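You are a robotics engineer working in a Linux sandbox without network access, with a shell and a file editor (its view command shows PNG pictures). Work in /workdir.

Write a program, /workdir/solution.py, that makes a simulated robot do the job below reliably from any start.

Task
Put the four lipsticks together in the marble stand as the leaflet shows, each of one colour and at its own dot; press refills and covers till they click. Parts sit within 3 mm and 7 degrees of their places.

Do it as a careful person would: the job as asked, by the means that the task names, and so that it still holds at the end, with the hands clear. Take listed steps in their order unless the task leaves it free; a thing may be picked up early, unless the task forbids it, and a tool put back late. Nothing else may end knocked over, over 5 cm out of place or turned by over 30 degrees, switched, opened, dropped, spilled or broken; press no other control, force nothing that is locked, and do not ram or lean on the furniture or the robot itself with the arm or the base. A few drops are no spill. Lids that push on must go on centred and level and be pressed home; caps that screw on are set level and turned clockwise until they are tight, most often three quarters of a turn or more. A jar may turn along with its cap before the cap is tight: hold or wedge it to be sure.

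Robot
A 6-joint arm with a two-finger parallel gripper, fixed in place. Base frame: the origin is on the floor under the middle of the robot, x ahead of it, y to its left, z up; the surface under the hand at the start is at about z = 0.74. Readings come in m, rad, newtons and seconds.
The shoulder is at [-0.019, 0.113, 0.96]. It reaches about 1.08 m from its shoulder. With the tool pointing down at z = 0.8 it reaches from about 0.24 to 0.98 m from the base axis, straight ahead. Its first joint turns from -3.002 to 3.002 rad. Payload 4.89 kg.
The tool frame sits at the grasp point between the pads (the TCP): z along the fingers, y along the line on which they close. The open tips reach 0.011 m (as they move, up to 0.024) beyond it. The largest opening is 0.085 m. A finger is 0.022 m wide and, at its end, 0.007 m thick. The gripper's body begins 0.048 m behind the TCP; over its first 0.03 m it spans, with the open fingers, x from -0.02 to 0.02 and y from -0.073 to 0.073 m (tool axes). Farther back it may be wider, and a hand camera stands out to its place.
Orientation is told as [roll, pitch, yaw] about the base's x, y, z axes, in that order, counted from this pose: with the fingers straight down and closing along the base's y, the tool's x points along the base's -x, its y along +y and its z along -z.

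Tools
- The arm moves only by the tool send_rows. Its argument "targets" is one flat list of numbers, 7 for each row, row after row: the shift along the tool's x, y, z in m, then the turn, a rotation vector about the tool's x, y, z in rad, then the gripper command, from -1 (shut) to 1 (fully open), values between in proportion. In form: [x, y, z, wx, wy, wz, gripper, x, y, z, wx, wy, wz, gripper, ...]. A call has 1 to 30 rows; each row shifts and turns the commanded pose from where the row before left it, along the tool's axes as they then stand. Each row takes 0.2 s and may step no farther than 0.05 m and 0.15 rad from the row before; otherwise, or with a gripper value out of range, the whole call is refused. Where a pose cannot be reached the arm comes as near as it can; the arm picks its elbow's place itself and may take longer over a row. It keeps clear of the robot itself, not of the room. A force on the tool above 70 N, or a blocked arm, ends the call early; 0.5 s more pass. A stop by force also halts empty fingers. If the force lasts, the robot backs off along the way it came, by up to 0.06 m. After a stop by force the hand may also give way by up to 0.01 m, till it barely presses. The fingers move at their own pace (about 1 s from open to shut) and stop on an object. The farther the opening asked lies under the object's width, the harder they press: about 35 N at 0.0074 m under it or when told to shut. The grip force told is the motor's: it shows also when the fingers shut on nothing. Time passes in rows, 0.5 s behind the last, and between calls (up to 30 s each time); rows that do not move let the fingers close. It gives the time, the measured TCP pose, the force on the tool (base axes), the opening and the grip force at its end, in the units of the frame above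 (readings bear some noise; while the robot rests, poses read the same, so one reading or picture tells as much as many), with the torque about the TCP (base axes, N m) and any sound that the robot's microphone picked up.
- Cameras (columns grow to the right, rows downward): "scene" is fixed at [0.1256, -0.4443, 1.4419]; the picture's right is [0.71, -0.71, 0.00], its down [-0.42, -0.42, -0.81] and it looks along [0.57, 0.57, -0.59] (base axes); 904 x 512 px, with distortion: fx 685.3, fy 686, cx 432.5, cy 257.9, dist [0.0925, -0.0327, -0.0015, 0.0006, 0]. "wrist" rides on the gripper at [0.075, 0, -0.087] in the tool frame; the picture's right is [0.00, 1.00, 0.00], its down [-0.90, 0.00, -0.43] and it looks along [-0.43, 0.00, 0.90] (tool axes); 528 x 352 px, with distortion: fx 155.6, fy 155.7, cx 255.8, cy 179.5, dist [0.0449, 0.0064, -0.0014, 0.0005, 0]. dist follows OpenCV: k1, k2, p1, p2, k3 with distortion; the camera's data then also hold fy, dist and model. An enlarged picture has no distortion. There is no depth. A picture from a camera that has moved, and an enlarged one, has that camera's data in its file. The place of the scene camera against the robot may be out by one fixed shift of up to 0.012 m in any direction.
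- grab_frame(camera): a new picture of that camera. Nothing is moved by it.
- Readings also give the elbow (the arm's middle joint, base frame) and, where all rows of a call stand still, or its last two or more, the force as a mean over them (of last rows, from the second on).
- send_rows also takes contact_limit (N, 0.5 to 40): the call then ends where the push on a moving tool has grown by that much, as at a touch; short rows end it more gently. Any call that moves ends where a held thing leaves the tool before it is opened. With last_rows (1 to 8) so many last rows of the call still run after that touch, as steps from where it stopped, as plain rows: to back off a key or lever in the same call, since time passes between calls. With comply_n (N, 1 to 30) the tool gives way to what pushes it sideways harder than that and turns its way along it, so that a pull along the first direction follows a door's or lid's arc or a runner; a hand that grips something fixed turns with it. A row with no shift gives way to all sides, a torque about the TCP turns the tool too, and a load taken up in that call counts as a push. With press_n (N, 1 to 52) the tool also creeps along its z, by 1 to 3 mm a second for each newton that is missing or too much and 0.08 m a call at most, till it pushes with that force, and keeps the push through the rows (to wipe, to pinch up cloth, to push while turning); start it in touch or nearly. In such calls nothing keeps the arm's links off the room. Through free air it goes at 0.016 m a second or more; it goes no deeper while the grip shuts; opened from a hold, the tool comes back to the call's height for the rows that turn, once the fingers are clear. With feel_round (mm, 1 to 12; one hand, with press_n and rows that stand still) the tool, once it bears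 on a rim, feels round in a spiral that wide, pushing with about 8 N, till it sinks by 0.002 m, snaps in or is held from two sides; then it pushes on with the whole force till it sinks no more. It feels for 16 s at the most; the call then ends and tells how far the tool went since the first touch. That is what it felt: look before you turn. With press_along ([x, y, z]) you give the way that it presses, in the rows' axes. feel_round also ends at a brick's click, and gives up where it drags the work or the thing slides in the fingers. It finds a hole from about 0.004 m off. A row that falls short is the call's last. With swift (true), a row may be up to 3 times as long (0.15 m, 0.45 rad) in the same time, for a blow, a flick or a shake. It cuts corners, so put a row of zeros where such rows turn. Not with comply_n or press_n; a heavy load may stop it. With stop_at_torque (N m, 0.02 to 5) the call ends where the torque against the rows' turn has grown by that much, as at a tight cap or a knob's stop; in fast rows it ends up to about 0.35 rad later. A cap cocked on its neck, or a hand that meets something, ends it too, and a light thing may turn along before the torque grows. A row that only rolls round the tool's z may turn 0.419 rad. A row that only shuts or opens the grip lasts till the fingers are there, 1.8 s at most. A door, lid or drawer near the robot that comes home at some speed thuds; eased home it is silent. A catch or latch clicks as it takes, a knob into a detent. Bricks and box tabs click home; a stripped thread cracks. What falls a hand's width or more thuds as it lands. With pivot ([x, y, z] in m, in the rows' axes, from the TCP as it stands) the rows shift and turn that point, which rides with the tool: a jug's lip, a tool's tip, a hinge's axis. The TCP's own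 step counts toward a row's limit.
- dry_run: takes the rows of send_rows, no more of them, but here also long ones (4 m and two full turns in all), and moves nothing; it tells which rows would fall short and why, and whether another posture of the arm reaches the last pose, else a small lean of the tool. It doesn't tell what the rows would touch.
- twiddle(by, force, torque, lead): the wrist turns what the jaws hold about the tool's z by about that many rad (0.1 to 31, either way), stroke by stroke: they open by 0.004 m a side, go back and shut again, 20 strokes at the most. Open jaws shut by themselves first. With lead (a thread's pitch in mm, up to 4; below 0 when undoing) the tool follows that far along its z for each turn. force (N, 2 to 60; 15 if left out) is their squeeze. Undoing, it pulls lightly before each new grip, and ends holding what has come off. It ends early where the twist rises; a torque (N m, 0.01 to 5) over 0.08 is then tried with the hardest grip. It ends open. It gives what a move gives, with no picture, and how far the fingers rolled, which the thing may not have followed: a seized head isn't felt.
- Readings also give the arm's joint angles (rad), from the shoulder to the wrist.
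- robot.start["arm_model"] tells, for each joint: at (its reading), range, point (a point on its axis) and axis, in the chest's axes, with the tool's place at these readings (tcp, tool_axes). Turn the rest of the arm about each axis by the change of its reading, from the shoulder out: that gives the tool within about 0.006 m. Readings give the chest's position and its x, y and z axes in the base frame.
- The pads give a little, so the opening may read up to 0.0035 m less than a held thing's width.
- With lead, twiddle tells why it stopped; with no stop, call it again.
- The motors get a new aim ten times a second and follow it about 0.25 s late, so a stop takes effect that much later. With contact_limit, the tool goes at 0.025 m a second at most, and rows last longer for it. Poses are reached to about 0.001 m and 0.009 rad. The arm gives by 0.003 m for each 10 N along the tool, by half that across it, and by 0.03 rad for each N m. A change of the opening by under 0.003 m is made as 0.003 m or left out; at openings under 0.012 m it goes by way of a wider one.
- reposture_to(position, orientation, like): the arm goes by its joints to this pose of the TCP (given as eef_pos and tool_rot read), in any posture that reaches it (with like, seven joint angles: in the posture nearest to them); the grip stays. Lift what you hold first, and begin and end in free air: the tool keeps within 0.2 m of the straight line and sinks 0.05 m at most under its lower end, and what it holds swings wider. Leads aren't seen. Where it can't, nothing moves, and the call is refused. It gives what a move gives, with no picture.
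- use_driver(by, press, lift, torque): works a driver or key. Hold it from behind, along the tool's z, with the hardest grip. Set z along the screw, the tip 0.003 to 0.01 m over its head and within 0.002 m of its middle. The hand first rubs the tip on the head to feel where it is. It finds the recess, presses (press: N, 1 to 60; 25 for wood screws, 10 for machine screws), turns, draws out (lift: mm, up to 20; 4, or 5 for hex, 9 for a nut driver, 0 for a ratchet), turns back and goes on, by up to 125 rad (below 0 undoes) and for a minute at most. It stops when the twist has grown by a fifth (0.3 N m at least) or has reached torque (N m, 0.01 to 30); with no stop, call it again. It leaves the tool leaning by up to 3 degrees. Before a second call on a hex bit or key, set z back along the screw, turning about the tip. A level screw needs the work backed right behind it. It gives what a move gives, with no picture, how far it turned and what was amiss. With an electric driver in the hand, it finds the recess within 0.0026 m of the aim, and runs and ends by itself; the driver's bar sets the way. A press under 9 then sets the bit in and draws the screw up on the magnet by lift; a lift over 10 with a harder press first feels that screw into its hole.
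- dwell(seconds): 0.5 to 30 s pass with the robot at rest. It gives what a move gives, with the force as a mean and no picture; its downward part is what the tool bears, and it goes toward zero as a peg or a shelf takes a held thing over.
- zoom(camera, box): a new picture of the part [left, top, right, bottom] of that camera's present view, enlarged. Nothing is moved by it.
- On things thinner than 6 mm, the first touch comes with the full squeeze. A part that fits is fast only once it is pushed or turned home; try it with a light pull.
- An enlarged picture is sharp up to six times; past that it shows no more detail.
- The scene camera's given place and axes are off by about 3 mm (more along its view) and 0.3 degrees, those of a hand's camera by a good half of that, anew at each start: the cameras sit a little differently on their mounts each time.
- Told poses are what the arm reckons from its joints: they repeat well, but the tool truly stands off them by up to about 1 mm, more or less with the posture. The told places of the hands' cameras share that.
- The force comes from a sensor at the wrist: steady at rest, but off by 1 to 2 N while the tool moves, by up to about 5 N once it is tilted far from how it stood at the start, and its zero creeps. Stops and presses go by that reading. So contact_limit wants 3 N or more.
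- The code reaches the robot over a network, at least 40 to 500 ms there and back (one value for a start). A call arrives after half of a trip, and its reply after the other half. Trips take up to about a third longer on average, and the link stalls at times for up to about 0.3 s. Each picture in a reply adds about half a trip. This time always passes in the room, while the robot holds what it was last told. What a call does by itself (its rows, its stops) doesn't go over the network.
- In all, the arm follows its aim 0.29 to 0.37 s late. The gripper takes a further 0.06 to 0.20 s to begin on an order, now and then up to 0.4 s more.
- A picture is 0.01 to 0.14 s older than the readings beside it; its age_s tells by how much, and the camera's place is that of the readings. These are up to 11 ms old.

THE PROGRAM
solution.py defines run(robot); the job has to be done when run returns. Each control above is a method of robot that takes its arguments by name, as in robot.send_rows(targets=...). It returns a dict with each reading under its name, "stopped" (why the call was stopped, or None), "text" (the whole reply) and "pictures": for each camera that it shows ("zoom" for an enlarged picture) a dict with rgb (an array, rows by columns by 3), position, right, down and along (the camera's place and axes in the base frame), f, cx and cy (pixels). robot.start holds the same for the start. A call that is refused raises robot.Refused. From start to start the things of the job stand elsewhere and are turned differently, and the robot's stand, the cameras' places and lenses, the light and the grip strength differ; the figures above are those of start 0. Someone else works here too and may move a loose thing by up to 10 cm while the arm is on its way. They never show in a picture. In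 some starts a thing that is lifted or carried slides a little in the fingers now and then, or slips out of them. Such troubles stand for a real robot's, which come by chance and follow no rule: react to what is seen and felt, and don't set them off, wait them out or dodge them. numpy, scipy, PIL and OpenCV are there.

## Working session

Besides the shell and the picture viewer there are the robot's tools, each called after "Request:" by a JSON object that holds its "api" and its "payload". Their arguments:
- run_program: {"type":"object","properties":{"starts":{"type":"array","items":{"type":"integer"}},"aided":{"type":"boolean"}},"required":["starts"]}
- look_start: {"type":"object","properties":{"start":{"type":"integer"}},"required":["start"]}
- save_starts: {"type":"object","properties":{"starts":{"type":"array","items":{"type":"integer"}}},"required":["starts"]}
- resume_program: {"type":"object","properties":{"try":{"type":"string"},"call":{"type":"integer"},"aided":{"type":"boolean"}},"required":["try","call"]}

Start 0 reads:
t: 0.0
eef_pos: [0.4562, 0.4405, 1.0788]
tool_rot: [0.0, 0.0, 0.0]
wrist_force: [0.0, 0.0, 0.0]
torque: [0.0, 0.0, 0.0]
gripper_width: 0.0851
gripper_force: 0.0
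joint angles: [0.611, 0.211, 0.0, 1.499, 1.71, 1.571, 0.611]
elbow: [0.1292, 0.057, 1.3758]
chest position: [0.0001, 0.0001, 0.9601]
chest axes: [[1.0, 0.0, 0.0], [0.0, 1.0, 0.0], [0.0, 0.0, 1.0]]
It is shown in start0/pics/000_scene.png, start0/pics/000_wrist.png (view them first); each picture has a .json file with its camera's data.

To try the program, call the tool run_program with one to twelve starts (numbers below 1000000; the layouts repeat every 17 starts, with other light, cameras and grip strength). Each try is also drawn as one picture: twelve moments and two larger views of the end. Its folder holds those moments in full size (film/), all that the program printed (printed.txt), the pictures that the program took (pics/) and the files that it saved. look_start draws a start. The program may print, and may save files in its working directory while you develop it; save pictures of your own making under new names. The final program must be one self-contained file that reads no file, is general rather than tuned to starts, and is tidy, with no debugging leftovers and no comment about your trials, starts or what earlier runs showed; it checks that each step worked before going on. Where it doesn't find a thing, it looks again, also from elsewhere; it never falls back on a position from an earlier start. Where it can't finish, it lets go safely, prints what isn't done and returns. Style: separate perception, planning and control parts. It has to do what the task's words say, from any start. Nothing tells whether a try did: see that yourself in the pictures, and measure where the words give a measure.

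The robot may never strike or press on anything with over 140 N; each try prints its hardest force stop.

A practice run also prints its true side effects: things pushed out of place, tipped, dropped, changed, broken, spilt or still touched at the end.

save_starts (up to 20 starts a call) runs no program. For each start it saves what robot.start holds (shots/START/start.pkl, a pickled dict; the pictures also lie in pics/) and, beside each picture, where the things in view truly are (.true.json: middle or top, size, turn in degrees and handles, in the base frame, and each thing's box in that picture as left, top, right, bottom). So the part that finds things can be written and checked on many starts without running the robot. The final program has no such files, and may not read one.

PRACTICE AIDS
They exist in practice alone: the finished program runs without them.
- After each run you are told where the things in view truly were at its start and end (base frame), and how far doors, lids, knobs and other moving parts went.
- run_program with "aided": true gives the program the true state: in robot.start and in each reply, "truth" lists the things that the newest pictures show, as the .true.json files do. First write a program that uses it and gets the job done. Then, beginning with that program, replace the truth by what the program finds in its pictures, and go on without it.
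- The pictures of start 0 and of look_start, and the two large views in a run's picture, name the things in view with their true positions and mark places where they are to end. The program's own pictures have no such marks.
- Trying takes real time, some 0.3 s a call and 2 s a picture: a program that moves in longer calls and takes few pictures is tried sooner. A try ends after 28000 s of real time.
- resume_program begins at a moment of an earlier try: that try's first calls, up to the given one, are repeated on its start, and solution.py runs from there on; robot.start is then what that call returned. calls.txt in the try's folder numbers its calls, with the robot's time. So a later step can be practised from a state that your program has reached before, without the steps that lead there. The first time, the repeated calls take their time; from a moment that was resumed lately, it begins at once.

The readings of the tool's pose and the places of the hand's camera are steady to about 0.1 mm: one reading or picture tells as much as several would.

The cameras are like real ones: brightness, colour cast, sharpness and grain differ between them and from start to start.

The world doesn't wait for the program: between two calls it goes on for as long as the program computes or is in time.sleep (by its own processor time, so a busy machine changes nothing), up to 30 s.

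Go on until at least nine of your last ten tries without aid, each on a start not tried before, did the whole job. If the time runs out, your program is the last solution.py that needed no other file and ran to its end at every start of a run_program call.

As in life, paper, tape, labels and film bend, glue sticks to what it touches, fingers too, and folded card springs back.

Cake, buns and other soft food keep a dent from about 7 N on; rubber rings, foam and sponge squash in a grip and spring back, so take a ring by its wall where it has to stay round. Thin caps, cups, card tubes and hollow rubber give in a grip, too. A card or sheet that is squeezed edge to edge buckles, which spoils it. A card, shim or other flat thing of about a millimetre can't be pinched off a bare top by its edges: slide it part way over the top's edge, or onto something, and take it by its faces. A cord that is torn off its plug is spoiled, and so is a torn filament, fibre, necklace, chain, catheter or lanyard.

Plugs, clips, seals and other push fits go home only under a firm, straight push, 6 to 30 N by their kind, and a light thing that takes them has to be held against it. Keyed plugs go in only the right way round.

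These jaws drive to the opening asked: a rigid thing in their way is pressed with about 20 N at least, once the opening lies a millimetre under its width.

```bash
cd /workdir; ls -laR . | head -50; cat start0/pics/*.json; nproc; free -g; python3 -c "import cv2, scipy, numpy; print(cv2.__version__, scipy.__version__, numpy.__version__)"
```

```text
.:
total 16
drwxr-xr-x  4 agent agent 4096 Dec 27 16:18 .
drwxr-xr-x 22 root  root  4096 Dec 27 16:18 ..
drwxr-xr-x  2 agent agent 4096 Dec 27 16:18 pics
drwxr-xr-x  3 agent agent 4096 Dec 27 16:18 start0

./pics:
total 8
drwxr-xr-x 2 agent agent 4096 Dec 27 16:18 .
drwxr-xr-x 4 agent agent 4096 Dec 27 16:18 ..

./start0:
total 12
drwxr-xr-x 3 agent agent 4096 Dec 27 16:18 .
drwxr-xr-x 4 agent agent 4096 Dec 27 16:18 ..
drwxr-xr-x 2 agent agent 4096 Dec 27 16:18 pics

./start0/pics:
total 1000
drwxr-xr-x 2 agent agent   4096 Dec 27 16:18 .
drwxr-xr-x 3 agent agent   4096 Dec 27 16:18 ..
-rw-r--r-- 1 agent agent    274 Jan  1  1970 000_scene.json
-rw-r--r-- 1 agent agent 713267 Jan  1  1970 000_scene.png
-rw-r--r-- 1 agent agent    272 Jan  1  1970 000_wrist.json
-rw-r--r-- 1 agent agent 290382 Jan  1  1970 000_wrist.png
{"position": [0.1256, -0.4443, 1.4419], "right": [0.7079, -0.7063, 0.0], "down": [-0.419, -0.42, -0.805], "along": [0.5686, 0.5699, -0.5932], "f": 685.3, "cx": 432.5, "cy": 257.9, "fy": 686.0, "dist": [0.0925, -0.0327, -0.0015, 0.0006, 0], "model": "radial", "age_s": 0.035}{"position": [0.3815, 0.4407, 1.1654], "right": [-0.0005, 1.0, -0.0004], "down": [0.9022, 0.0007, 0.4313], "along": [0.4313, -0.0, -0.9022], "f": 155.6, "cx": 255.8, "cy": 179.5, "fy": 155.7, "dist": [0.0449, 0.0064, -0.0014, 0.0005, 0], "model": "radial", "age_s": 0.025}2
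               total        used        free      shared  buff/cache   available
Mem:               3           0           3           0           0           3
Swap:              0           0           0
4.12.0 1.16.1 2.3.5
```

View /workdir/start0/pics/000_scene.png

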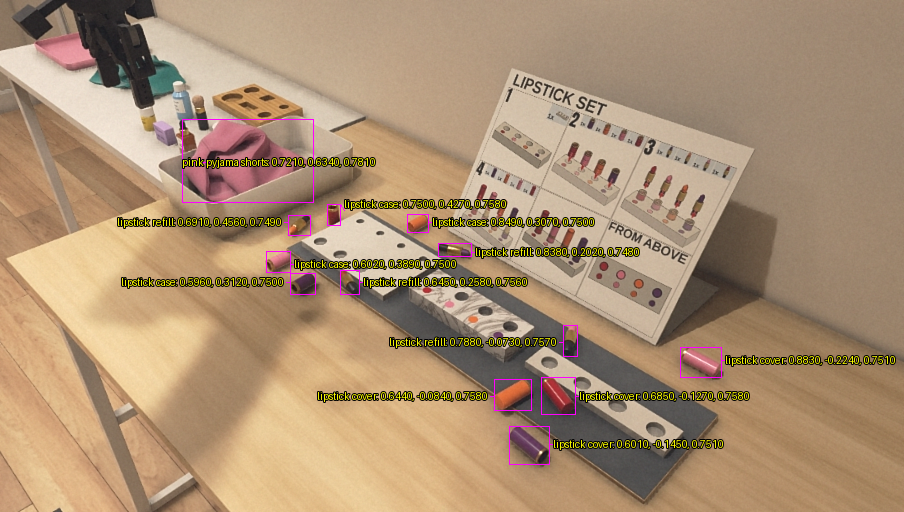

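View /workdir/start0/pics/000_wrist.png

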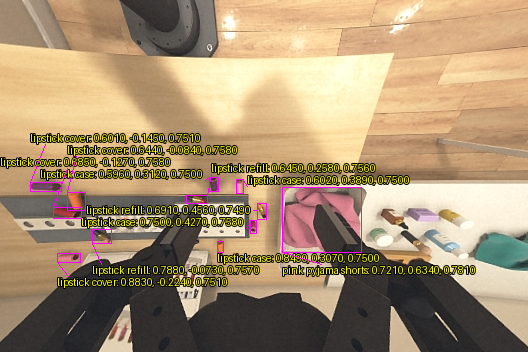

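Request:
{"api": "save_starts", "payload": {"starts": [0,1,2,3,4,5,6,7,8,9,10,11,12,13,14,15,16]}}

```text
shots/0: start.pkl, pics/000_scene.true.json, pics/000_wrist.true.json
shots/1: start.pkl, pics/000_scene.true.json, pics/000_wrist.true.json
shots/2: start.pkl, pics/000_scene.true.json, pics/000_wrist.true.json
shots/3: start.pkl, pics/000_scene.true.json, pics/000_wrist.true.json
shots/4: start.pkl, pics/000_scene.true.json, pics/000_wrist.true.json
shots/5: start.pkl, pics/000_scene.true.json, pics/000_wrist.true.json
shots/6: start.pkl, pics/000_scene.true.json, pics/000_wrist.true.json
shots/7: start.pkl, pics/000_scene.true.json, pics/000_wrist.true.json
shots/8: start.pkl, pics/000_scene.true.json, pics/000_wrist.true.json
shots/9: start.pkl, pics/000_scene.true.json, pics/000_wrist.true.json
shots/10: start.pkl, pics/000_scene.true.json, pics/000_wrist.true.json
shots/11: start.pkl, pics/000_scene.true.json, pics/000_wrist.true.json
shots/12: start.pkl, pics/000_scene.true.json, pics/000_wrist.true.json
shots/13: start.pkl, pics/000_scene.true.json, pics/000_wrist.true.json
shots/14: start.pkl, pics/000_scene.true.json, pics/000_wrist.true.json
shots/15: start.pkl, pics/000_scene.true.json, pics/000_wrist.true.json
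shots/16: start.pkl, pics/000_scene.true.json, pics/000_wrist.true.json
```

```bash
cd /workdir; ls -R shots/0; cat shots/0/pics/000_scene.true.json; echo; python3 -c "
import pickle
d=pickle.load(open('shots/0/start.pkl','rb'))
for k,v in d.items():
    if k!='pictures': print(k,v)
for k,v in d['pictures'].items():
    print(k,{a:(b.shape if a=='rgb' else b) for a,b in v.items()})
"
```

```text
shots/0:
pics
start.pkl

shots/0/pics:
000_scene.json
000_scene.png
000_scene.true.json
000_wrist.json
000_wrist.png
000_wrist.true.json
{"time_s": 0.0, "things": [{"name": "lipstick case", "centre": [0.75, 0.427, 0.758], "size": [0.021, 0.021, 0.036], "yaw": 51.0, "tilt": 0, "foot_top_z": [0.74, 0.776], "box": [327, 204, 340, 225]}, {"name": "lipstick case", "centre": [0.602, 0.389, 0.75], "size": [0.021, 0.021, 0.036], "yaw": -91.0, "tilt": 90, "foot_top_z": [0.736, 0.765], "box": [266, 251, 290, 272]}, {"name": "lipstick case", "centre": [0.849, 0.307, 0.75], "size": [0.021, 0.021, 0.036], "yaw": 90.0, "tilt": 90, "foot_top_z": [0.736, 0.765], "box": [407, 214, 428, 232]}, {"name": "lipstick case", "centre": [0.596, 0.312, 0.75], "size": [0.021, 0.021, 0.036], "yaw": 93.0, "tilt": 90, "foot_top_z": [0.738, 0.762], "box": [290, 273, 315, 294]}, {"name": "lipstick refill", "centre": [0.645, 0.258, 0.756], "size": [0.017, 0.017, 0.06], "yaw": -18.0, "tilt": 90, "foot_top_z": [0.745, 0.768], "box": [340, 270, 359, 294]}, {"name": "lipstick cover", "centre": [0.685, -0.127, 0.758], "size": [0.021, 0.021, 0.048], "yaw": -21.0, "tilt": 90, "foot_top_z": [0.747, 0.77], "box": [541, 377, 575, 414]}, {"name": "lipstick refill", "centre": [0.788, -0.073, 0.757], "size": [0.017, 0.017, 0.06], "yaw": -63.0, "tilt": 90, "foot_top_z": [0.748, 0.765], "box": [563, 325, 577, 356]}, {"name":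 "lipstick cover", "centre": [0.883, -0.224, 0.751], "size": [0.021, 0.021, 0.048], "yaw": -179.0, "tilt": 90, "foot_top_z": [0.736, 0.765], "box": [680, 347, 721, 377]}, {"name": "lipstick refill", "centre": [0.691, 0.456, 0.749], "size": [0.017, 0.017, 0.06], "yaw": -71.0, "tilt": 90, "foot_top_z": [0.738, 0.759], "box": [288, 215, 310, 235]}, {"name": "lipstick cover", "centre": [0.644, -0.084, 0.758], "size": [0.021, 0.021, 0.048], "yaw": 83.0, "tilt": 90, "foot_top_z": [0.746, 0.771], "box": [494, 379, 531, 410]}, {"name": "lipstick refill", "centre": [0.838, 0.202, 0.748], "size": [0.017, 0.017, 0.06], "yaw": 113.0, "tilt": 90, "foot_top_z": [0.74, 0.757], "box": [438, 243, 471, 256]}, {"name": "lipstick cover", "centre": [0.601, -0.145, 0.751], "size": [0.021, 0.021, 0.048], "yaw": 176.0, "tilt": 90, "foot_top_z": [0.736, 0.765], "box": [509, 426, 549, 464]}, {"name": "pink pyjama shorts", "centre": [0.721, 0.634, 0.781], "corners": [[0.613, 0.698, 0.788], [0.62, 0.566, 0.747], [0.811, 0.532, 0.751], [0.795, 0.707, 0.77]], "top_z": 0.871, "own_corners": [[0.677, 0.649, 0.745], [0.685, 0.538, 0.746], [0.798, 0.534, 0.745], [0.82, 0.663, 0.747]], "lies_open": 0.17, "neck": [0.749, 0.568, 0.745], "box": [182, 119, 313, 202]}]}
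stopped None
text t: 0.0
eef_pos: [0.4562, 0.4405, 1.0788]
tool_rot: [0.0, 0.0, 0.0]
wrist_force: [0.0, 0.0, 0.0]
torque: [0.0, 0.0, 0.0]
gripper_width: 0.0851
gripper_force: 0.0
joint angles: [0.611, 0.211, 0.0, 1.499, 1.71, 1.571, 0.611]
elbow: [0.1292, 0.057, 1.3758]
chest position: [0.0001, 0.0001, 0.9601]
chest axes: [[1.0, 0.0, 0.0], [0.0, 1.0, 0.0], [0.0, 0.0, 1.0]]
t 0.0
eef_pos [0.4562, 0.4405, 1.0788]
tool_rot [0.0, 0.0, 0.0]
wrist_force [0.0, 0.0, 0.0]
torque [0.0, 0.0, 0.0]
gripper_width 0.0851
gripper_force 0.0
joint angles [0.611, 0.211, 0.0, 1.499, 1.71, 1.571, 0.611]
elbow [0.1292, 0.057, 1.3758]
chest position [0.0001, 0.0001, 0.9601]
chest axes [[1.0, 0.0, 0.0], [0.0, 1.0, 0.0], [0.0, 0.0, 1.0]]
arm_model {'at': [0.61017, 0.21084, 0.0, 1.49976, 1.71042, 1.5708, 0.61017], 'range': [[-2.96706, 2.96706], [-1.65806, 1.95477], [0.0, 0.0], [0.03491, 2.86234], [-1.15192, 4.76475], [-2.96706, 2.96706], [-3.05433, 3.05433]], 'point': [[0.06, 0.0, 0.0], [-0.0191, 0.1131, 0.0], [-0.0191, 0.1131, 0.0], [0.1289, 0.0567, 0.4156], [0.447, 0.2791, 0.3609], [0.3742, 0.3832, 0.3609], [0.4562, 0.4405, 0.2609]], 'axis': [[0.0, 0.0, 1.0], [-0.573, 0.8196, 0.0], [0.0, 0.0, 0.0], [-0.573, 0.8196, 0.0], [0.573, -0.8196, 0.0], [-0.8196, -0.573, 0.0001], [-0.0001, -0.0001, -1.0]], 'slides': [False, False, False, False, False, False, False], 'tcp': [0.4562, 0.4405, 0.1189], 'tool_axes': [[-1.0, 0.0, 0.0001], [0.0, 1.0, -0.0001], [-0.0001, -0.0001, -1.0]]}
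scene {'position': array([ 0.1256, -0.4443,  1.4419]), 'right': array([ 0.7079, -0.7063,  0.    ]), 'down': array([-0.419, -0.42 , -0.805]), 'along': array([ 0.5686,  0.5699, -0.5932]), 'f': 685.3, 'cx': 432.5, 'cy': 257.9, 'fy': 686.0, 'dist': array([ 0.0925, -0.0327, -0.0015,  0.0006,  0.    ]), 'model': 'radial', 'age_s': 0.035, 'rgb': (512, 904, 3)}
wrist {'position': array([0.3815, 0.4407, 1.1654]), 'right': array([-5.e-04,  1.e+00, -4.e-04]), 'down': array([9.022e-01, 7.000e-04, 4.313e-01]), 'along': array([ 0.4313, -0.    , -0.9022]), 'f': 155.6, 'cx': 255.8, 'cy': 179.5, 'fy': 155.7, 'dist': array([ 0.0449,  0.0064, -0.0014,  0.0005,  0.    ]), 'model': 'radial', 'age_s': 0.025, 'rgb': (352, 528, 3)}
```

View /workdir/shots/0/pics/000_scene.png

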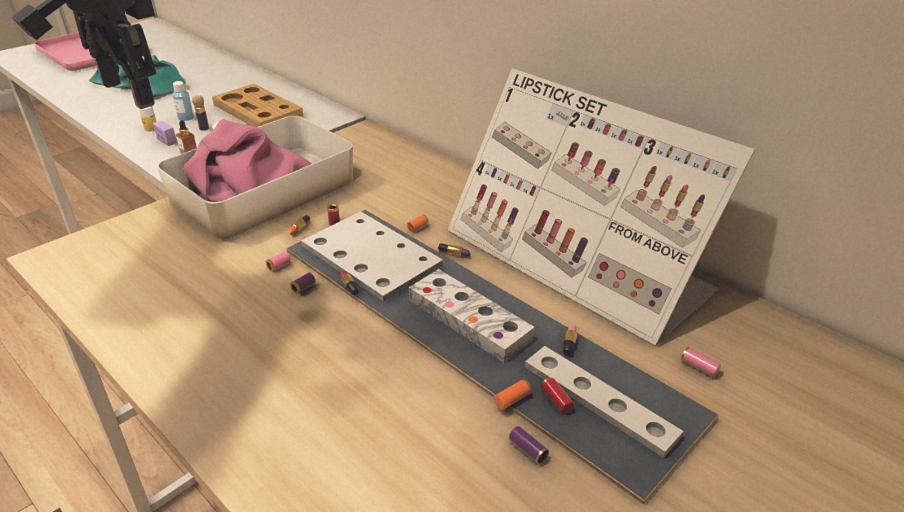

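```bash
cd /workdir; mkdir -p my; python3 -c "
import cv2, numpy as np
for j,ss in enumerate([(1,2,3,4),(5,6,7,8),(9,10,11,12),(13,14,15,16)]):
    im=[cv2.imread(f'shots/{s}/pics/000_scene.png') for s in ss]
    print([i.shape for i in im])
    im=[cv2.resize(i,(904,512)) for i in im]
    cv2.imwrite(f'my/sheet{j}.png',np.vstack([np.hstack(im[:2]),np.hstack(im[2:])]))
"
python3 -c "
import json,pickle,numpy as np
for s in range(17):
    d=pickle.load(open(f'/workdir/shots/{s}/start.pkl','rb'))
    print('---',s,d['eef_pos'],d['tool_rot'],d['chest position'],d['arm_model']['point'][0])
    for k,v in d['pictures'].items(): print('   ',k,v['position'],v['along'],v['f'],v['rgb'].shape)
    t=json.load(open(f'/workdir/shots/{s}/pics/000_scene.true.json'))['things']
    for x in t: print('      ',x['name'],x.get('centre'),x.get('size'),x.get('yaw'),x.get('tilt'))
"
```

```text
[(512, 904, 3), (512, 904, 3), (512, 904, 3), (512, 904, 3)]
[(512, 904, 3), (512, 904, 3), (512, 904, 3), (512, 904, 3)]
[(512, 904, 3), (512, 904, 3), (512, 904, 3), (512, 904, 3)]
[(512, 904, 3), (512, 904, 3), (512, 904, 3), (512, 904, 3)]
--- 0 [0.4562, 0.4405, 1.0788] [0.0, 0.0, 0.0] [0.0001, 0.0001, 0.9601] [0.06, 0.0, 0.0]
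    scene [ 0.1256 -0.4443  1.4419] [ 0.5686  0.5699 -0.5932] 685.3 (512, 904, 3)
    wrist [0.3815 0.4407 1.1654] [ 0.4313 -0.     -0.9022] 155.6 (352, 528, 3)
       lipstick case [0.75, 0.427, 0.758] [0.021, 0.021, 0.036] 51.0 0
       lipstick case [0.602, 0.389, 0.75] [0.021, 0.021, 0.036] -91.0 90
       lipstick case [0.849, 0.307, 0.75] [0.021, 0.021, 0.036] 90.0 90
       lipstick case [0.596, 0.312, 0.75] [0.021, 0.021, 0.036] 93.0 90
       lipstick refill [0.645, 0.258, 0.756] [0.017, 0.017, 0.06] -18.0 90
       lipstick cover [0.685, -0.127, 0.758] [0.021, 0.021, 0.048] -21.0 90
       lipstick refill [0.788, -0.073, 0.757] [0.017, 0.017, 0.06] -63.0 90
       lipstick cover [0.883, -0.224, 0.751] [0.021, 0.021, 0.048] -179.0 90
       lipstick refill [0.691, 0.456, 0.749] [0.017, 0.017, 0.06] -71.0 90
       lipstick cover [0.644, -0.084, 0.758] [0.021, 0.021, 0.048] 83.0 90
       lipstick refill [0.838, 0.202, 0.748] [0.017, 0.017, 0.06] 113.0 90
       lipstick cover [0.601, -0.145, 0.751] [0.021, 0.021, 0.048] 176.0 90
       pink pyjama shorts [0.721, 0.634, 0.781] None None None
--- 1 [0.3592, 0.3687, 1.0165] [0.002, -0.001, 0.0] [0.0, 0.0001, 0.96] [0.06, 0.0, 0.0]
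    scene [ 0.3352 -0.1105  1.635 ] [ 0.3213  0.3948 -0.8607] 484.0 (512, 904, 3)
    wrist [0.2836 0.3683 1.1029] [ 0.433   0.0019 -0.9014] 155.6 (352, 528, 3)
       lipstick case [0.589, 0.395, 0.766] [0.021, 0.021, 0.036] 129.0 0
       lipstick case [0.574, 0.705, 0.758] [0.021, 0.021, 0.036] 130.0 0
       lipstick case [0.566, 0.242, 0.75] [0.021, 0.021, 0.036] 88.0 90
       lipstick case [0.63, 0.571, 0.769] [0.021, 0.021, 0.036] -90.0 0
       lipstick refill [0.678, 0.753, 0.749] [0.017, 0.017, 0.06] -90.0 90
       lipstick cover [0.772, 0.022, 0.757] [0.021, 0.021, 0.048] -31.0 107
       lipstick refill [0.79, 0.526, 0.748] [0.017, 0.017, 0.06] -18.0 90
       lipstick cover [0.711, 0.038, 0.758] [0.021, 0.021, 0.048] -170.0 90
       lipstick refill [0.792, 0.579, 0.749] [0.017, 0.017, 0.06] 108.0 86
       lipstick cover [0.624, -0.014, 0.759] [0.021, 0.021, 0.048] 93.0 90
       lipstick refill [0.798, 0.341, 0.748] [0.017, 0.017, 0.06] 62.0 90
       lipstick cover [0.778, 0.076, 0.75] [0.021, 0.021, 0.048] -91.0 90
       lipstick stand [0.672, 0.315, 0.761] [0.194, 0.066, 0.026] -90.0 0
       lipstick work board [0.675, 0.315, 0.75] [0.7, 0.18, 0.02] -90.0 0
--- 2 [0.5372, 0.2101, 1.0717] [0.0, 0.002, 0.0] [0.0001, 0.0001, 0.9601] [0.06, 0.0, 0.0]
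    scene [0.2972 1.0521 1.4235] [ 0.4086 -0.6895 -0.598 ] 594.9 (512, 904, 3)
    wrist [0.4624 0.2106 1.1581] [ 0.4295 -0.001  -0.9031] 155.6 (352, 528, 3)
       lipstick case [0.657, 0.404, 0.766] [0.021, 0.021, 0.036] -151.0 0
       lipstick case [0.695, 0.741, 0.758] [0.021, 0.021, 0.036] -116.0 0
       lipstick case [0.641, 0.516, 0.766] [0.021, 0.021, 0.036] 63.0 0
       lipstick case [0.622, 0.597, 0.758] [0.021, 0.021, 0.036] 124.0 0
       lipstick refill [0.548, 0.466, 0.749] [0.017, 0.017, 0.06] -176.0 90
       lipstick cover [0.662, 0.204, 0.759] [0.021, 0.021, 0.048] -64.0 90
       lipstick refill [0.798, 0.238, 0.757] [0.017, 0.017, 0.06] -108.0 90
       lipstick cover [0.63, 0.117, 0.757] [0.021, 0.021, 0.048] -179.0 109
       lipstick refill [0.872, 0.626, 0.749] [0.017, 0.017, 0.06] -6.0 90
       lipstick cover [0.811, -0.006, 0.75] [0.021, 0.021, 0.048] -91.0 90
       lipstick refill [0.837, 0.537, 0.748] [0.017, 0.017, 0.06] 78.0 90
       lipstick cover [0.567, 0.316, 0.751] [0.021, 0.021, 0.048] -10.0 90
       lipstick stand [0.722, 0.365, 0.761] [0.194, 0.066, 0.026] -90.0 0
       lipstick work board [0.725, 0.365, 0.75] [0.7, 0.18, 0.02] -90.0 0
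--- 3 [0.5973, 0.047, 1.0899] [0.0, -0.002, 0.0] [0.0001, 0.0, 0.96] [0.06, 0.0, 0.0]
    scene [-0.0025  1.108   1.6251] [ 0.5616 -0.5683 -0.6014] 685.3 (512, 904, 3)
    wrist [0.5219 0.0465 1.1758] [ 4.313e-01  7.000e-04 -9.022e-01] 155.6 (352, 528, 3)
       lipstick case [0.654, 0.424, 0.766] [0.021, 0.021, 0.036] 127.0 0
       lipstick case [0.596, 0.639, 0.758] [0.021, 0.021, 0.036] 116.0 0
       lipstick case [0.828, 0.698, 0.758] [0.021, 0.021, 0.036] 102.0 0
       lipstick case [0.68, 0.621, 0.769] [0.021, 0.021, 0.036] -90.0 0
       lipstick refill [0.613, 0.467, 0.75] [0.017, 0.017, 0.06] -131.0 99
       lipstick cover [0.66, 0.151, 0.759] [0.021, 0.021, 0.048] 43.0 90
       lipstick refill [0.792, 0.47, 0.757] [0.017, 0.017, 0.06] 130.0 90
       lipstick cover [0.678, 0.107, 0.759] [0.021, 0.021, 0.048] 134.0 90
       lipstick refill [0.742, 0.712, 0.756] [0.017, 0.017, 0.06] -84.0 90
       lipstick cover [0.804, 0.125, 0.758] [0.021, 0.021, 0.048] 113.0 90
       lipstick refill [0.836, 0.373, 0.75] [0.017, 0.017, 0.06] 33.0 101
       lipstick cover [0.734, 0.017, 0.758] [0.021, 0.021, 0.048] 90.0 90
--- 4 [0.4203, 0.4585, 1.0325] [0.0, 0.0, 0.002] [0.0001, 0.0003, 0.9599] [0.06, 0.0, 0.0]
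    scene [ 0.0502 -0.2011  1.3555] [ 0.5819  0.6055 -0.5429] 656.1 (512, 904, 3)
    wrist [0.3457 0.4585 1.1189] [ 0.431   0.0024 -0.9024] 155.6 (352, 528, 3)
       lipstick case [0.702, 0.679, 0.758] [0.021, 0.021, 0.036] 124.0 0
       lipstick case [0.539, 0.66, 0.766] [0.021, 0.021, 0.036] 103.0 0
       lipstick case [0.505, 0.154, 0.75] [0.021, 0.021, 0.036] 94.0 90
       lipstick case [0.541, 0.431, 0.766] [0.021, 0.021, 0.036] 144.0 0
       lipstick refill [0.552, 0.368, 0.756] [0.017, 0.017, 0.06] 70.0 90
       lipstick cover [0.461, 0.279, 0.751] [0.021, 0.021, 0.048] 5.0 90
       lipstick refill [0.696, 0.294, 0.756] [0.017, 0.017, 0.06] 112.0 90
       lipstick cover [0.57, 0.023, 0.758] [0.021, 0.021, 0.048] -59.0 90
       lipstick refill [0.487, 0.483, 0.749] [0.017, 0.017, 0.06] 9.0 90
       lipstick cover [0.588, 0.101, 0.758] [0.021, 0.021, 0.048] -123.0 90
       lipstick refill [0.743, 0.276, 0.748] [0.017, 0.017, 0.06] -33.0 90
       lipstick cover [0.689, 0.056, 0.758] [0.021, 0.021, 0.048] 177.0 90
       lipstick stand [0.622, 0.315, 0.761] [0.194, 0.066, 0.026] -90.0 0
       lipstick work board [0.625, 0.315, 0.75] [0.7, 0.18, 0.02] -90.0 0
--- 5 [0.4213, -0.1213, 1.0651] [0.0, 0.0, 0.0] [0.0, -0.0, 0.9602] [0.06, 0.0, 0.0]
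    scene [0.293  0.7869 1.5776] [ 0.3846 -0.4961 -0.7784] 652.5 (512, 904, 3)
    wrist [ 0.3458 -0.1213  1.1517] [ 4.306e-01  5.000e-04 -9.026e-01] 155.6 (352, 528, 3)
       lipstick case [0.68, 0.413, 0.769] [0.021, 0.021, 0.036] -69.0 0
       lipstick case [0.605, 0.563, 0.758] [0.021, 0.021, 0.036] 137.0 0
       lipstick case [0.837, 0.505, 0.75] [0.021, 0.021, 0.036] 83.0 90
       lipstick case [0.848, 0.617, 0.75] [0.021, 0.021, 0.036] 92.0 90
       lipstick refill [0.597, 0.386, 0.749] [0.017, 0.017, 0.06] 41.0 90
       lipstick cover [0.737, -0.173, 0.751] [0.021, 0.021, 0.048] -79.0 90
       lipstick refill [0.845, 0.332, 0.748] [0.017, 0.017, 0.06] 17.0 90
       lipstick cover [0.668, 0.061, 0.758] [0.021, 0.021, 0.048] -15.0 90
       lipstick refill [0.543, 0.52, 0.749] [0.017, 0.017, 0.06] -25.0 90
       lipstick cover [0.571, 0.042, 0.751] [0.021, 0.021, 0.048] -1.0 90
       lipstick refill [0.864, 0.441, 0.749] [0.017, 0.017, 0.06] 169.0 90
       lipstick cover [0.679, -0.035, 0.758] [0.021, 0.021, 0.048] 34.0 90
--- 6 [0.4089, 0.3177, 1.0094] [0.0, 0.0, 0.002] [-0.0001, -0.0001, 0.9602] [0.06, 0.0, 0.0]
    scene [-0.5503  0.7913  1.8421] [ 0.6508 -0.102  -0.7524] 685.3 (512, 904, 3)
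    wrist [0.3343 0.3172 1.0954] [ 4.304e-01  1.000e-04 -9.026e-01] 155.6 (352, 528, 3)
       lipstick case [0.207, 0.645, 0.75] [0.021, 0.021, 0.036] 135.0 90
       lipstick case [0.016, 0.911, 0.758] [0.021, 0.021, 0.036] 38.0 0
       lipstick case [0.055, 0.804, 0.75] [0.021, 0.021, 0.036] 135.0 90
       lipstick case [0.166, 0.7, 0.75] [0.021, 0.021, 0.036] 137.0 90
       lipstick refill [0.159, 0.978, 0.757] [0.017, 0.017, 0.06] -136.0 90
       lipstick cover [0.438, 0.479, 0.758] [0.021, 0.021, 0.048] 110.0 90
       lipstick refill [0.493, 0.595, 0.757] [0.017, 0.017, 0.06] -172.0 90
       lipstick cover [0.394, 0.533, 0.759] [0.021, 0.021, 0.048] -143.0 90
       lipstick refill [0.085, 0.981, 0.748] [0.017, 0.017, 0.06] 126.0 90
       lipstick cover [0.615, 0.532, 0.758] [0.021, 0.021, 0.048] 147.0 91
       lipstick refill [0.282, 0.918, 0.748] [0.017, 0.017, 0.06] -90.0 90
       lipstick cover [0.592, 0.68, 0.75] [0.021, 0.021, 0.048] 79.0 90
--- 7 [0.1531, -0.5397, 1.0637] [0.0, 0.0, 0.0] [0.0001, -0.0001, 0.96] [0.06, 0.0, 0.0]
    scene [0.6047 0.3666 1.9469] [-0.0562 -0.5352 -0.8429] 685.3 (512, 904, 3)
    wrist [ 0.0777 -0.5397  1.1499] [ 4.296e-01  5.000e-04 -9.030e-01] 155.6 (352, 528, 3)
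       lipstick case [0.58, -0.324, 0.766] [0.021, 0.021, 0.036] 157.0 0
       lipstick case [0.788, -0.054, 0.758] [0.021, 0.021, 0.036] -144.0 0
       lipstick case [0.688, -0.176, 0.75] [0.021, 0.021, 0.036] 46.0 90
       lipstick case [0.668, -0.235, 0.766] [0.021, 0.021, 0.036] -117.0 0
       lipstick refill [0.901, -0.148, 0.748] [0.017, 0.017, 0.06] 27.0 90
       lipstick cover [0.425, -0.451, 0.755] [0.021, 0.021, 0.048] 147.0 103
       lipstick refill [0.828, -0.357, 0.748] [0.017, 0.017, 0.06] -146.0 90
       lipstick cover [0.622, -0.313, 0.759] [0.021, 0.021, 0.048] -111.0 90
       lipstick refill [0.891, -0.252, 0.756] [0.017, 0.017, 0.06] 121.0 90
       lipstick cover [0.491, -0.466, 0.759] [0.021, 0.021, 0.048] 85.0 90
       lipstick refill [0.804, -0.285, 0.781] [0.017, 0.017, 0.06] -135.0 0
       lipstick cover [0.387, -0.569, 0.759] [0.021, 0.021, 0.048] -28.0 90
--- 8 [0.3242, 0.513, 1.0693] [0.0, 0.0, 0.0] [-0.0001, -0.0001, 0.9601] [0.06, 0.0, 0.0]
    scene [-0.1631  1.5344  1.7355] [ 0.4479 -0.7142 -0.5378] 685.3 (512, 904, 3)
    wrist [0.2487 0.5132 1.1557] [ 0.4302  0.0015 -0.9027] 155.6 (352, 528, 3)
       lipstick case [0.546, 0.505, 0.766] [0.021, 0.021, 0.036] -153.0 0
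       lipstick case [0.571, 0.692, 0.758] [0.021, 0.021, 0.036] 25.0 0
       lipstick case [0.729, 0.621, 0.758] [0.021, 0.021, 0.036] -17.0 0
       lipstick case [0.558, 0.297, 0.766] [0.021, 0.021, 0.036] 62.0 0
       lipstick refill [0.65, 0.674, 0.748] [0.017, 0.017, 0.06] 89.0 90
       lipstick cover [0.559, -0.088, 0.751] [0.021, 0.021, 0.048] 59.0 90
       lipstick refill [0.759, 0.421, 0.748] [0.017, 0.017, 0.06] 172.0 90
       lipstick cover [0.455, 0.097, 0.751] [0.021, 0.021, 0.048] -145.0 90
       lipstick refill [0.544, 0.553, 0.756] [0.017, 0.017, 0.06] -169.0 90
       lipstick cover [0.559, 0.385, 0.759] [0.021, 0.021, 0.048] 39.0 90
       lipstick refill [0.692, 0.262, 0.756] [0.017, 0.017, 0.06] 118.0 90
       lipstick cover [0.674, 0.089, 0.759] [0.021, 0.021, 0.048] 88.0 90
--- 9 [0.3819, 0.3353, 1.0296] [0.0, 0.0, 0.002] [0.0, 0.0001, 0.9601] [0.06, 0.0, 0.0]
    scene [-0.0351  1.1057  1.534 ] [ 0.4899 -0.6734 -0.5536] 685.3 (512, 904, 3)
    wrist [0.3073 0.3352 1.1162] [ 4.307e-01  4.000e-04 -9.025e-01] 155.6 (352, 528, 3)
       lipstick case [0.714, 0.58, 0.766] [0.021, 0.021, 0.036] -88.0 0
       lipstick case [0.544, 0.585, 0.766] [0.021, 0.021, 0.036] 175.0 0
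       lipstick case [0.556, 0.297, 0.766] [0.021, 0.021, 0.036] 26.0 0
       lipstick case [0.54, 0.371, 0.766] [0.021, 0.021, 0.036] 14.0 0
       lipstick refill [0.67, 0.521, 0.781] [0.017, 0.017, 0.06] -90.0 0
       lipstick cover [0.537, 0.15, 0.758] [0.021, 0.021, 0.048] 96.0 89
       lipstick refill [0.753, 0.217, 0.749] [0.017, 0.017, 0.06] 35.0 90
       lipstick cover [0.702, 0.031, 0.758] [0.021, 0.021, 0.048] -111.0 90
       lipstick refill [0.789, 0.506, 0.749] [0.017, 0.017, 0.06] -9.0 90
       lipstick cover [0.608, -0.187, 0.751] [0.021, 0.021, 0.048] 90.0 90
       lipstick refill [0.746, 0.163, 0.749] [0.017, 0.017, 0.06] 159.0 90
       lipstick cover [0.5, 0.05, 0.751] [0.021, 0.021, 0.048] 66.0 90
       lipstick stand [0.622, 0.265, 0.761] [0.194, 0.066, 0.026] -90.0 0
       lipstick work board [0.625, 0.265, 0.75] [0.7, 0.18, 0.02] -90.0 0
--- 10 [0.4465, 0.2538, 1.015] [0.0, 0.0, 0.0] [-0.0001, 0.0001, 0.9598] [0.06, 0.0, 0.0]
    scene [0.1656 0.8427 1.4813] [ 0.4804 -0.523  -0.7041] 623.9 (512, 904, 3)
    wrist [0.371  0.2535 1.1012] [ 4.313e-01  2.000e-04 -9.021e-01] 155.6 (352, 528, 3)
       lipstick case [0.599, 0.275, 0.766] [0.021, 0.021, 0.036] 47.0 0
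       lipstick case [0.55, 0.67, 0.758] [0.021, 0.021, 0.036] 32.0 0
       lipstick case [0.589, 0.555, 0.766] [0.021, 0.021, 0.036] 163.0 0
       lipstick case [0.63, 0.571, 0.769] [0.021, 0.021, 0.036] -90.0 0
       lipstick refill [0.785, 0.662, 0.751] [0.017, 0.017, 0.06] -57.0 81
       lipstick cover [0.726, 0.083, 0.759] [0.021, 0.021, 0.048] 172.0 90
       lipstick refill [0.791, 0.225, 0.748] [0.017, 0.017, 0.06] 55.0 90
       lipstick cover [0.729, 0.031, 0.759] [0.021, 0.021, 0.048] -135.0 90
       lipstick refill [0.59, 0.449, 0.756] [0.017, 0.017, 0.06] -161.0 90
       lipstick cover [0.636, 0.145, 0.759] [0.021, 0.021, 0.048] 176.0 90
       lipstick refill [0.802, 0.468, 0.748] [0.017, 0.017, 0.06] -136.0 90
       lipstick cover [0.71, -0.009, 0.758] [0.021, 0.021, 0.048] 167.0 90
       lipstick stand [0.672, 0.315, 0.761] [0.194, 0.066, 0.026] -90.0 0
       lipstick work board [0.675, 0.315, 0.75] [0.7, 0.18, 0.02] -90.0 0
--- 11 [0.6007, 0.1237, 1.0853] [0.0, 0.0, 0.0] [-0.0001, -0.0001, 0.96] [0.06, 0.0, 0.0]
    scene [0.1939 0.4753 1.5062] [ 0.449  -0.5467 -0.7067] 672.9 (512, 904, 3)
    wrist [0.5259 0.1238 1.1719] [ 4.317e-01  3.000e-04 -9.020e-01] 155.6 (352, 528, 3)
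       lipstick case [0.605, -0.012, 0.766] [0.021, 0.021, 0.036] 50.0 0
       lipstick case [0.59, 0.22, 0.766] [0.021, 0.021, 0.036] 123.0 0
       lipstick case [0.66, 0.304, 0.75] [0.021, 0.021, 0.036] -175.0 90
       lipstick case [0.787, 0.263, 0.75] [0.021, 0.021, 0.036] -86.0 90
       lipstick refill [0.765, 0.216, 0.756] [0.017, 0.017, 0.06] 145.0 90
       lipstick cover [0.657, -0.492, 0.751] [0.021, 0.021, 0.048] 57.0 90
       lipstick refill [0.783, -0.025, 0.75] [0.017, 0.017, 0.06] -6.0 101
       lipstick cover [0.61, -0.092, 0.759] [0.021, 0.021, 0.048] 73.0 90
       lipstick refill [0.488, 0.093, 0.749] [0.017, 0.017, 0.06] -4.0 90
       lipstick cover [0.584, -0.287, 0.758] [0.021, 0.021, 0.048] 99.0 89
       lipstick refill [0.778, -0.058, 0.753] [0.017, 0.017, 0.06] 57.0 108
       lipstick cover [0.729, -0.348, 0.759] [0.021, 0.021, 0.048] -43.0 90
       lipstick work board [0.675, -0.085, 0.75] [0.7, 0.18, 0.02] -90.0 0
       lipstick stand [0.672, -0.085, 0.761] [0.194, 0.066, 0.026] -90.0 0
--- 12 [0.1257, 0.4429, 1.0394] [0.0, 0.0, 0.0] [-0.0, 0.0001, 0.9602] [0.06, 0.0, 0.0]
    scene [ 0.1256 -0.1246  1.6475] [ 0.4837  0.4392 -0.7571] 685.3 (512, 904, 3)
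    wrist [0.0509 0.4424 1.1258] [ 4.295e-01 -8.000e-04 -9.030e-01] 155.6 (352, 528, 3)
       lipstick case [0.513, 0.52, 0.75] [0.021, 0.021, 0.036] -91.0 90
       lipstick case [0.535, 0.749, 0.758] [0.021, 0.021, 0.036] -135.0 0
       lipstick case [0.523, 0.477, 0.758] [0.021, 0.021, 0.036] -36.0 0
       lipstick case [0.58, 0.621, 0.769] [0.021, 0.021, 0.036] -90.0 0
       lipstick refill [0.734, 0.674, 0.75] [0.017, 0.017, 0.06] 60.0 101
       lipstick cover [0.546, 0.266, 0.759] [0.021, 0.021, 0.048] -169.0 90
       lipstick refill [0.739, 0.493, 0.748] [0.017, 0.017, 0.06] -71.0 90
       lipstick cover [0.479, 0.438, 0.751] [0.021, 0.021, 0.048] -42.0 90
       lipstick refill [0.736, 0.598, 0.748] [0.017, 0.017, 0.06] -8.0 90
       lipstick cover [0.659, 0.041, 0.758] [0.021, 0.021, 0.048] 174.0 90
       lipstick refill [0.759, 0.582, 0.748] [0.017, 0.017, 0.06] -45.0 90
       lipstick cover [0.707, 0.019, 0.758] [0.021, 0.021, 0.048] 26.0 89
--- 13 [0.5239, 0.2088, 1.0371] [0.002, -0.002, 0.0] [-0.0002, -0.0002, 0.9601] [0.06, 0.0, 0.0]
    scene [0.1868 0.7883 1.5475] [ 0.5134 -0.4258 -0.7451] 685.3 (512, 904, 3)
    wrist [0.4485 0.2084 1.1229] [ 4.299e-01  1.000e-04 -9.028e-01] 155.6 (352, 528, 3)
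       lipstick case [0.68, 0.567, 0.769] [0.021, 0.021, 0.036] -90.0 0
       lipstick case [0.599, 0.65, 0.758] [0.021, 0.021, 0.036] 124.0 0
       lipstick case [0.612, 0.214, 0.75] [0.021, 0.021, 0.036] 92.0 90
       lipstick case [0.642, 0.483, 0.766] [0.021, 0.021, 0.036] 118.0 0
       lipstick refill [0.643, 0.558, 0.756] [0.017, 0.017, 0.06] 161.0 90
       lipstick cover [0.81, -0.028, 0.751] [0.021, 0.021, 0.048] 118.0 90
       lipstick refill [0.837, 0.515, 0.75] [0.017, 0.017, 0.06] 48.0 99
       lipstick cover [0.803, 0.083, 0.758] [0.021, 0.021, 0.048] 140.0 90
       lipstick refill [0.811, 0.663, 0.756] [0.017, 0.017, 0.06] 22.0 90
       lipstick cover [0.646, 0.289, 0.758] [0.021, 0.021, 0.048] 134.0 90
       lipstick refill [0.798, 0.286, 0.757] [0.017, 0.017, 0.06] 67.0 90
       lipstick cover [0.689, 0.212, 0.759] [0.021, 0.021, 0.048] 177.0 90
       lipstick stand [0.722, 0.365, 0.761] [0.194, 0.066, 0.026] -90.0 0
       lipstick work board [0.725, 0.365, 0.75] [0.7, 0.18, 0.02] -90.0 0
--- 14 [0.1613, 0.5744, 1.0271] [0.0, 0.0, 0.0] [0.0, -0.0, 0.96] [0.06, 0.0, 0.0]
    scene [0.2415 1.04   1.4067] [ 0.352  -0.7387 -0.5748] 624.9 (512, 904, 3)
    wrist [0.0857 0.5746 1.1133] [ 4.311e-01 -9.000e-04 -9.023e-01] 155.6 (352, 528, 3)
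       lipstick case [0.623, 0.655, 0.75] [0.021, 0.021, 0.036] -5.0 90
       lipstick case [0.544, 0.634, 0.758] [0.021, 0.021, 0.036] -55.0 0
       lipstick case [0.521, 0.359, 0.758] [0.021, 0.021, 0.036] 26.0 0
       lipstick case [0.54, 0.493, 0.766] [0.021, 0.021, 0.036] 45.0 0
       lipstick refill [0.684, 0.635, 0.748] [0.017, 0.017, 0.06] 82.0 90
       lipstick cover [0.693, -0.069, 0.758] [0.021, 0.021, 0.048] 17.0 90
       lipstick refill [0.701, 0.409, 0.778] [0.017, 0.017, 0.06] 44.0 0
       lipstick cover [0.539, 0.274, 0.758] [0.021, 0.021, 0.048] 31.0 90
       lipstick refill [0.752, 0.463, 0.748] [0.017, 0.017, 0.06] -59.0 90
       lipstick cover [0.734, -0.027, 0.755] [0.021, 0.021, 0.048] -43.0 79
       lipstick refill [0.749, 0.442, 0.748] [0.017, 0.017, 0.06] 113.0 90
       lipstick cover [0.674, -0.019, 0.759] [0.021, 0.021, 0.048] -132.0 90
--- 15 [0.249, 0.3812, 1.0815] [0.0, 0.0, 0.0] [-0.0001, 0.0, 0.96] [0.06, 0.0, 0.0]
    scene [0.2032 1.0402 1.3791] [ 0.3578 -0.7534 -0.5517] 680.2 (512, 904, 3)
    wrist [0.1742 0.3811 1.1681] [ 4.288e-01  6.000e-04 -9.035e-01] 155.6 (352, 528, 3)
       lipstick case [0.499, 0.234, 0.75] [0.021, 0.021, 0.036] -90.0 90
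       lipstick case [0.582, 0.613, 0.766] [0.021, 0.021, 0.036] 22.0 0
       lipstick case [0.541, 0.503, 0.766] [0.021, 0.021, 0.036] -165.0 0
       lipstick case [0.632, 0.648, 0.75] [0.021, 0.021, 0.036] 1.0 90
       lipstick refill [0.475, 0.37, 0.749] [0.017, 0.017, 0.06] -161.0 90
       lipstick cover [0.577, 0.016, 0.759] [0.021, 0.021, 0.048] 95.0 90
       lipstick refill [0.747, 0.265, 0.748] [0.017, 0.017, 0.06] -53.0 90
       lipstick cover [0.78, 0.005, 0.751] [0.021, 0.021, 0.048] -178.0 90
       lipstick refill [0.777, 0.528, 0.749] [0.017, 0.017, 0.06] 24.0 90
       lipstick cover [0.561, 0.074, 0.759] [0.021, 0.021, 0.048] -5.0 90
       lipstick refill [0.735, 0.331, 0.75] [0.017, 0.017, 0.06] 57.0 102
       lipstick cover [0.522, 0.098, 0.755] [0.021, 0.021, 0.048] -142.0 104
--- 16 [0.3713, 0.4797, 1.0072] [-0.002, 0.002, 0.0] [0.0001, 0.0001, 0.96] [0.06, 0.0, 0.0]
    scene [-0.2457  0.631   1.3378] [ 0.7894 -0.22   -0.5731] 592.7 (512, 904, 3)
    wrist [0.2966 0.4795 1.0936] [ 4.276e-01 -1.000e-04 -9.040e-01] 155.6 (352, 528, 3)
       lipstick case [0.377, 0.726, 0.758] [0.021, 0.021, 0.036] -160.0 0
       lipstick case [0.2, 0.634, 0.766] [0.021, 0.021, 0.036] -128.0 0
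       lipstick case [0.228, 0.583, 0.758] [0.021, 0.021, 0.036] -45.0 0
       lipstick case [0.254, 0.637, 0.769] [0.021, 0.021, 0.036] -45.0 0
       lipstick refill [0.236, 0.446, 0.749] [0.017, 0.017, 0.06] 49.0 90
       lipstick cover [0.744, 0.297, 0.758] [0.021, 0.021, 0.048] -108.0 90
       lipstick refill [0.446, 0.624, 0.756] [0.017, 0.017, 0.06] -161.0 90
       lipstick cover [0.54, 0.296, 0.759] [0.021, 0.021, 0.048] -135.0 90
       lipstick refill [0.327, 0.737, 0.757] [0.017, 0.017, 0.06] -137.0 90
       lipstick cover [0.679, 0.216, 0.758] [0.021, 0.021, 0.048] -156.0 90
       lipstick refill [0.509, 0.613, 0.749] [0.017, 0.017, 0.06] 101.0 90
       lipstick cover [0.746, 0.434, 0.751] [0.021, 0.021, 0.048] 67.0 90
       lipstick stand [0.465, 0.486, 0.761] [0.194, 0.066, 0.026] -45.0 0
       lipstick work board [0.467, 0.488, 0.75] [0.7, 0.18, 0.02] -45.0 0
       lipstick leaflet [0.647, 0.668, 0.873] [0.42, 0.193, 0.265] -45.0 0
```

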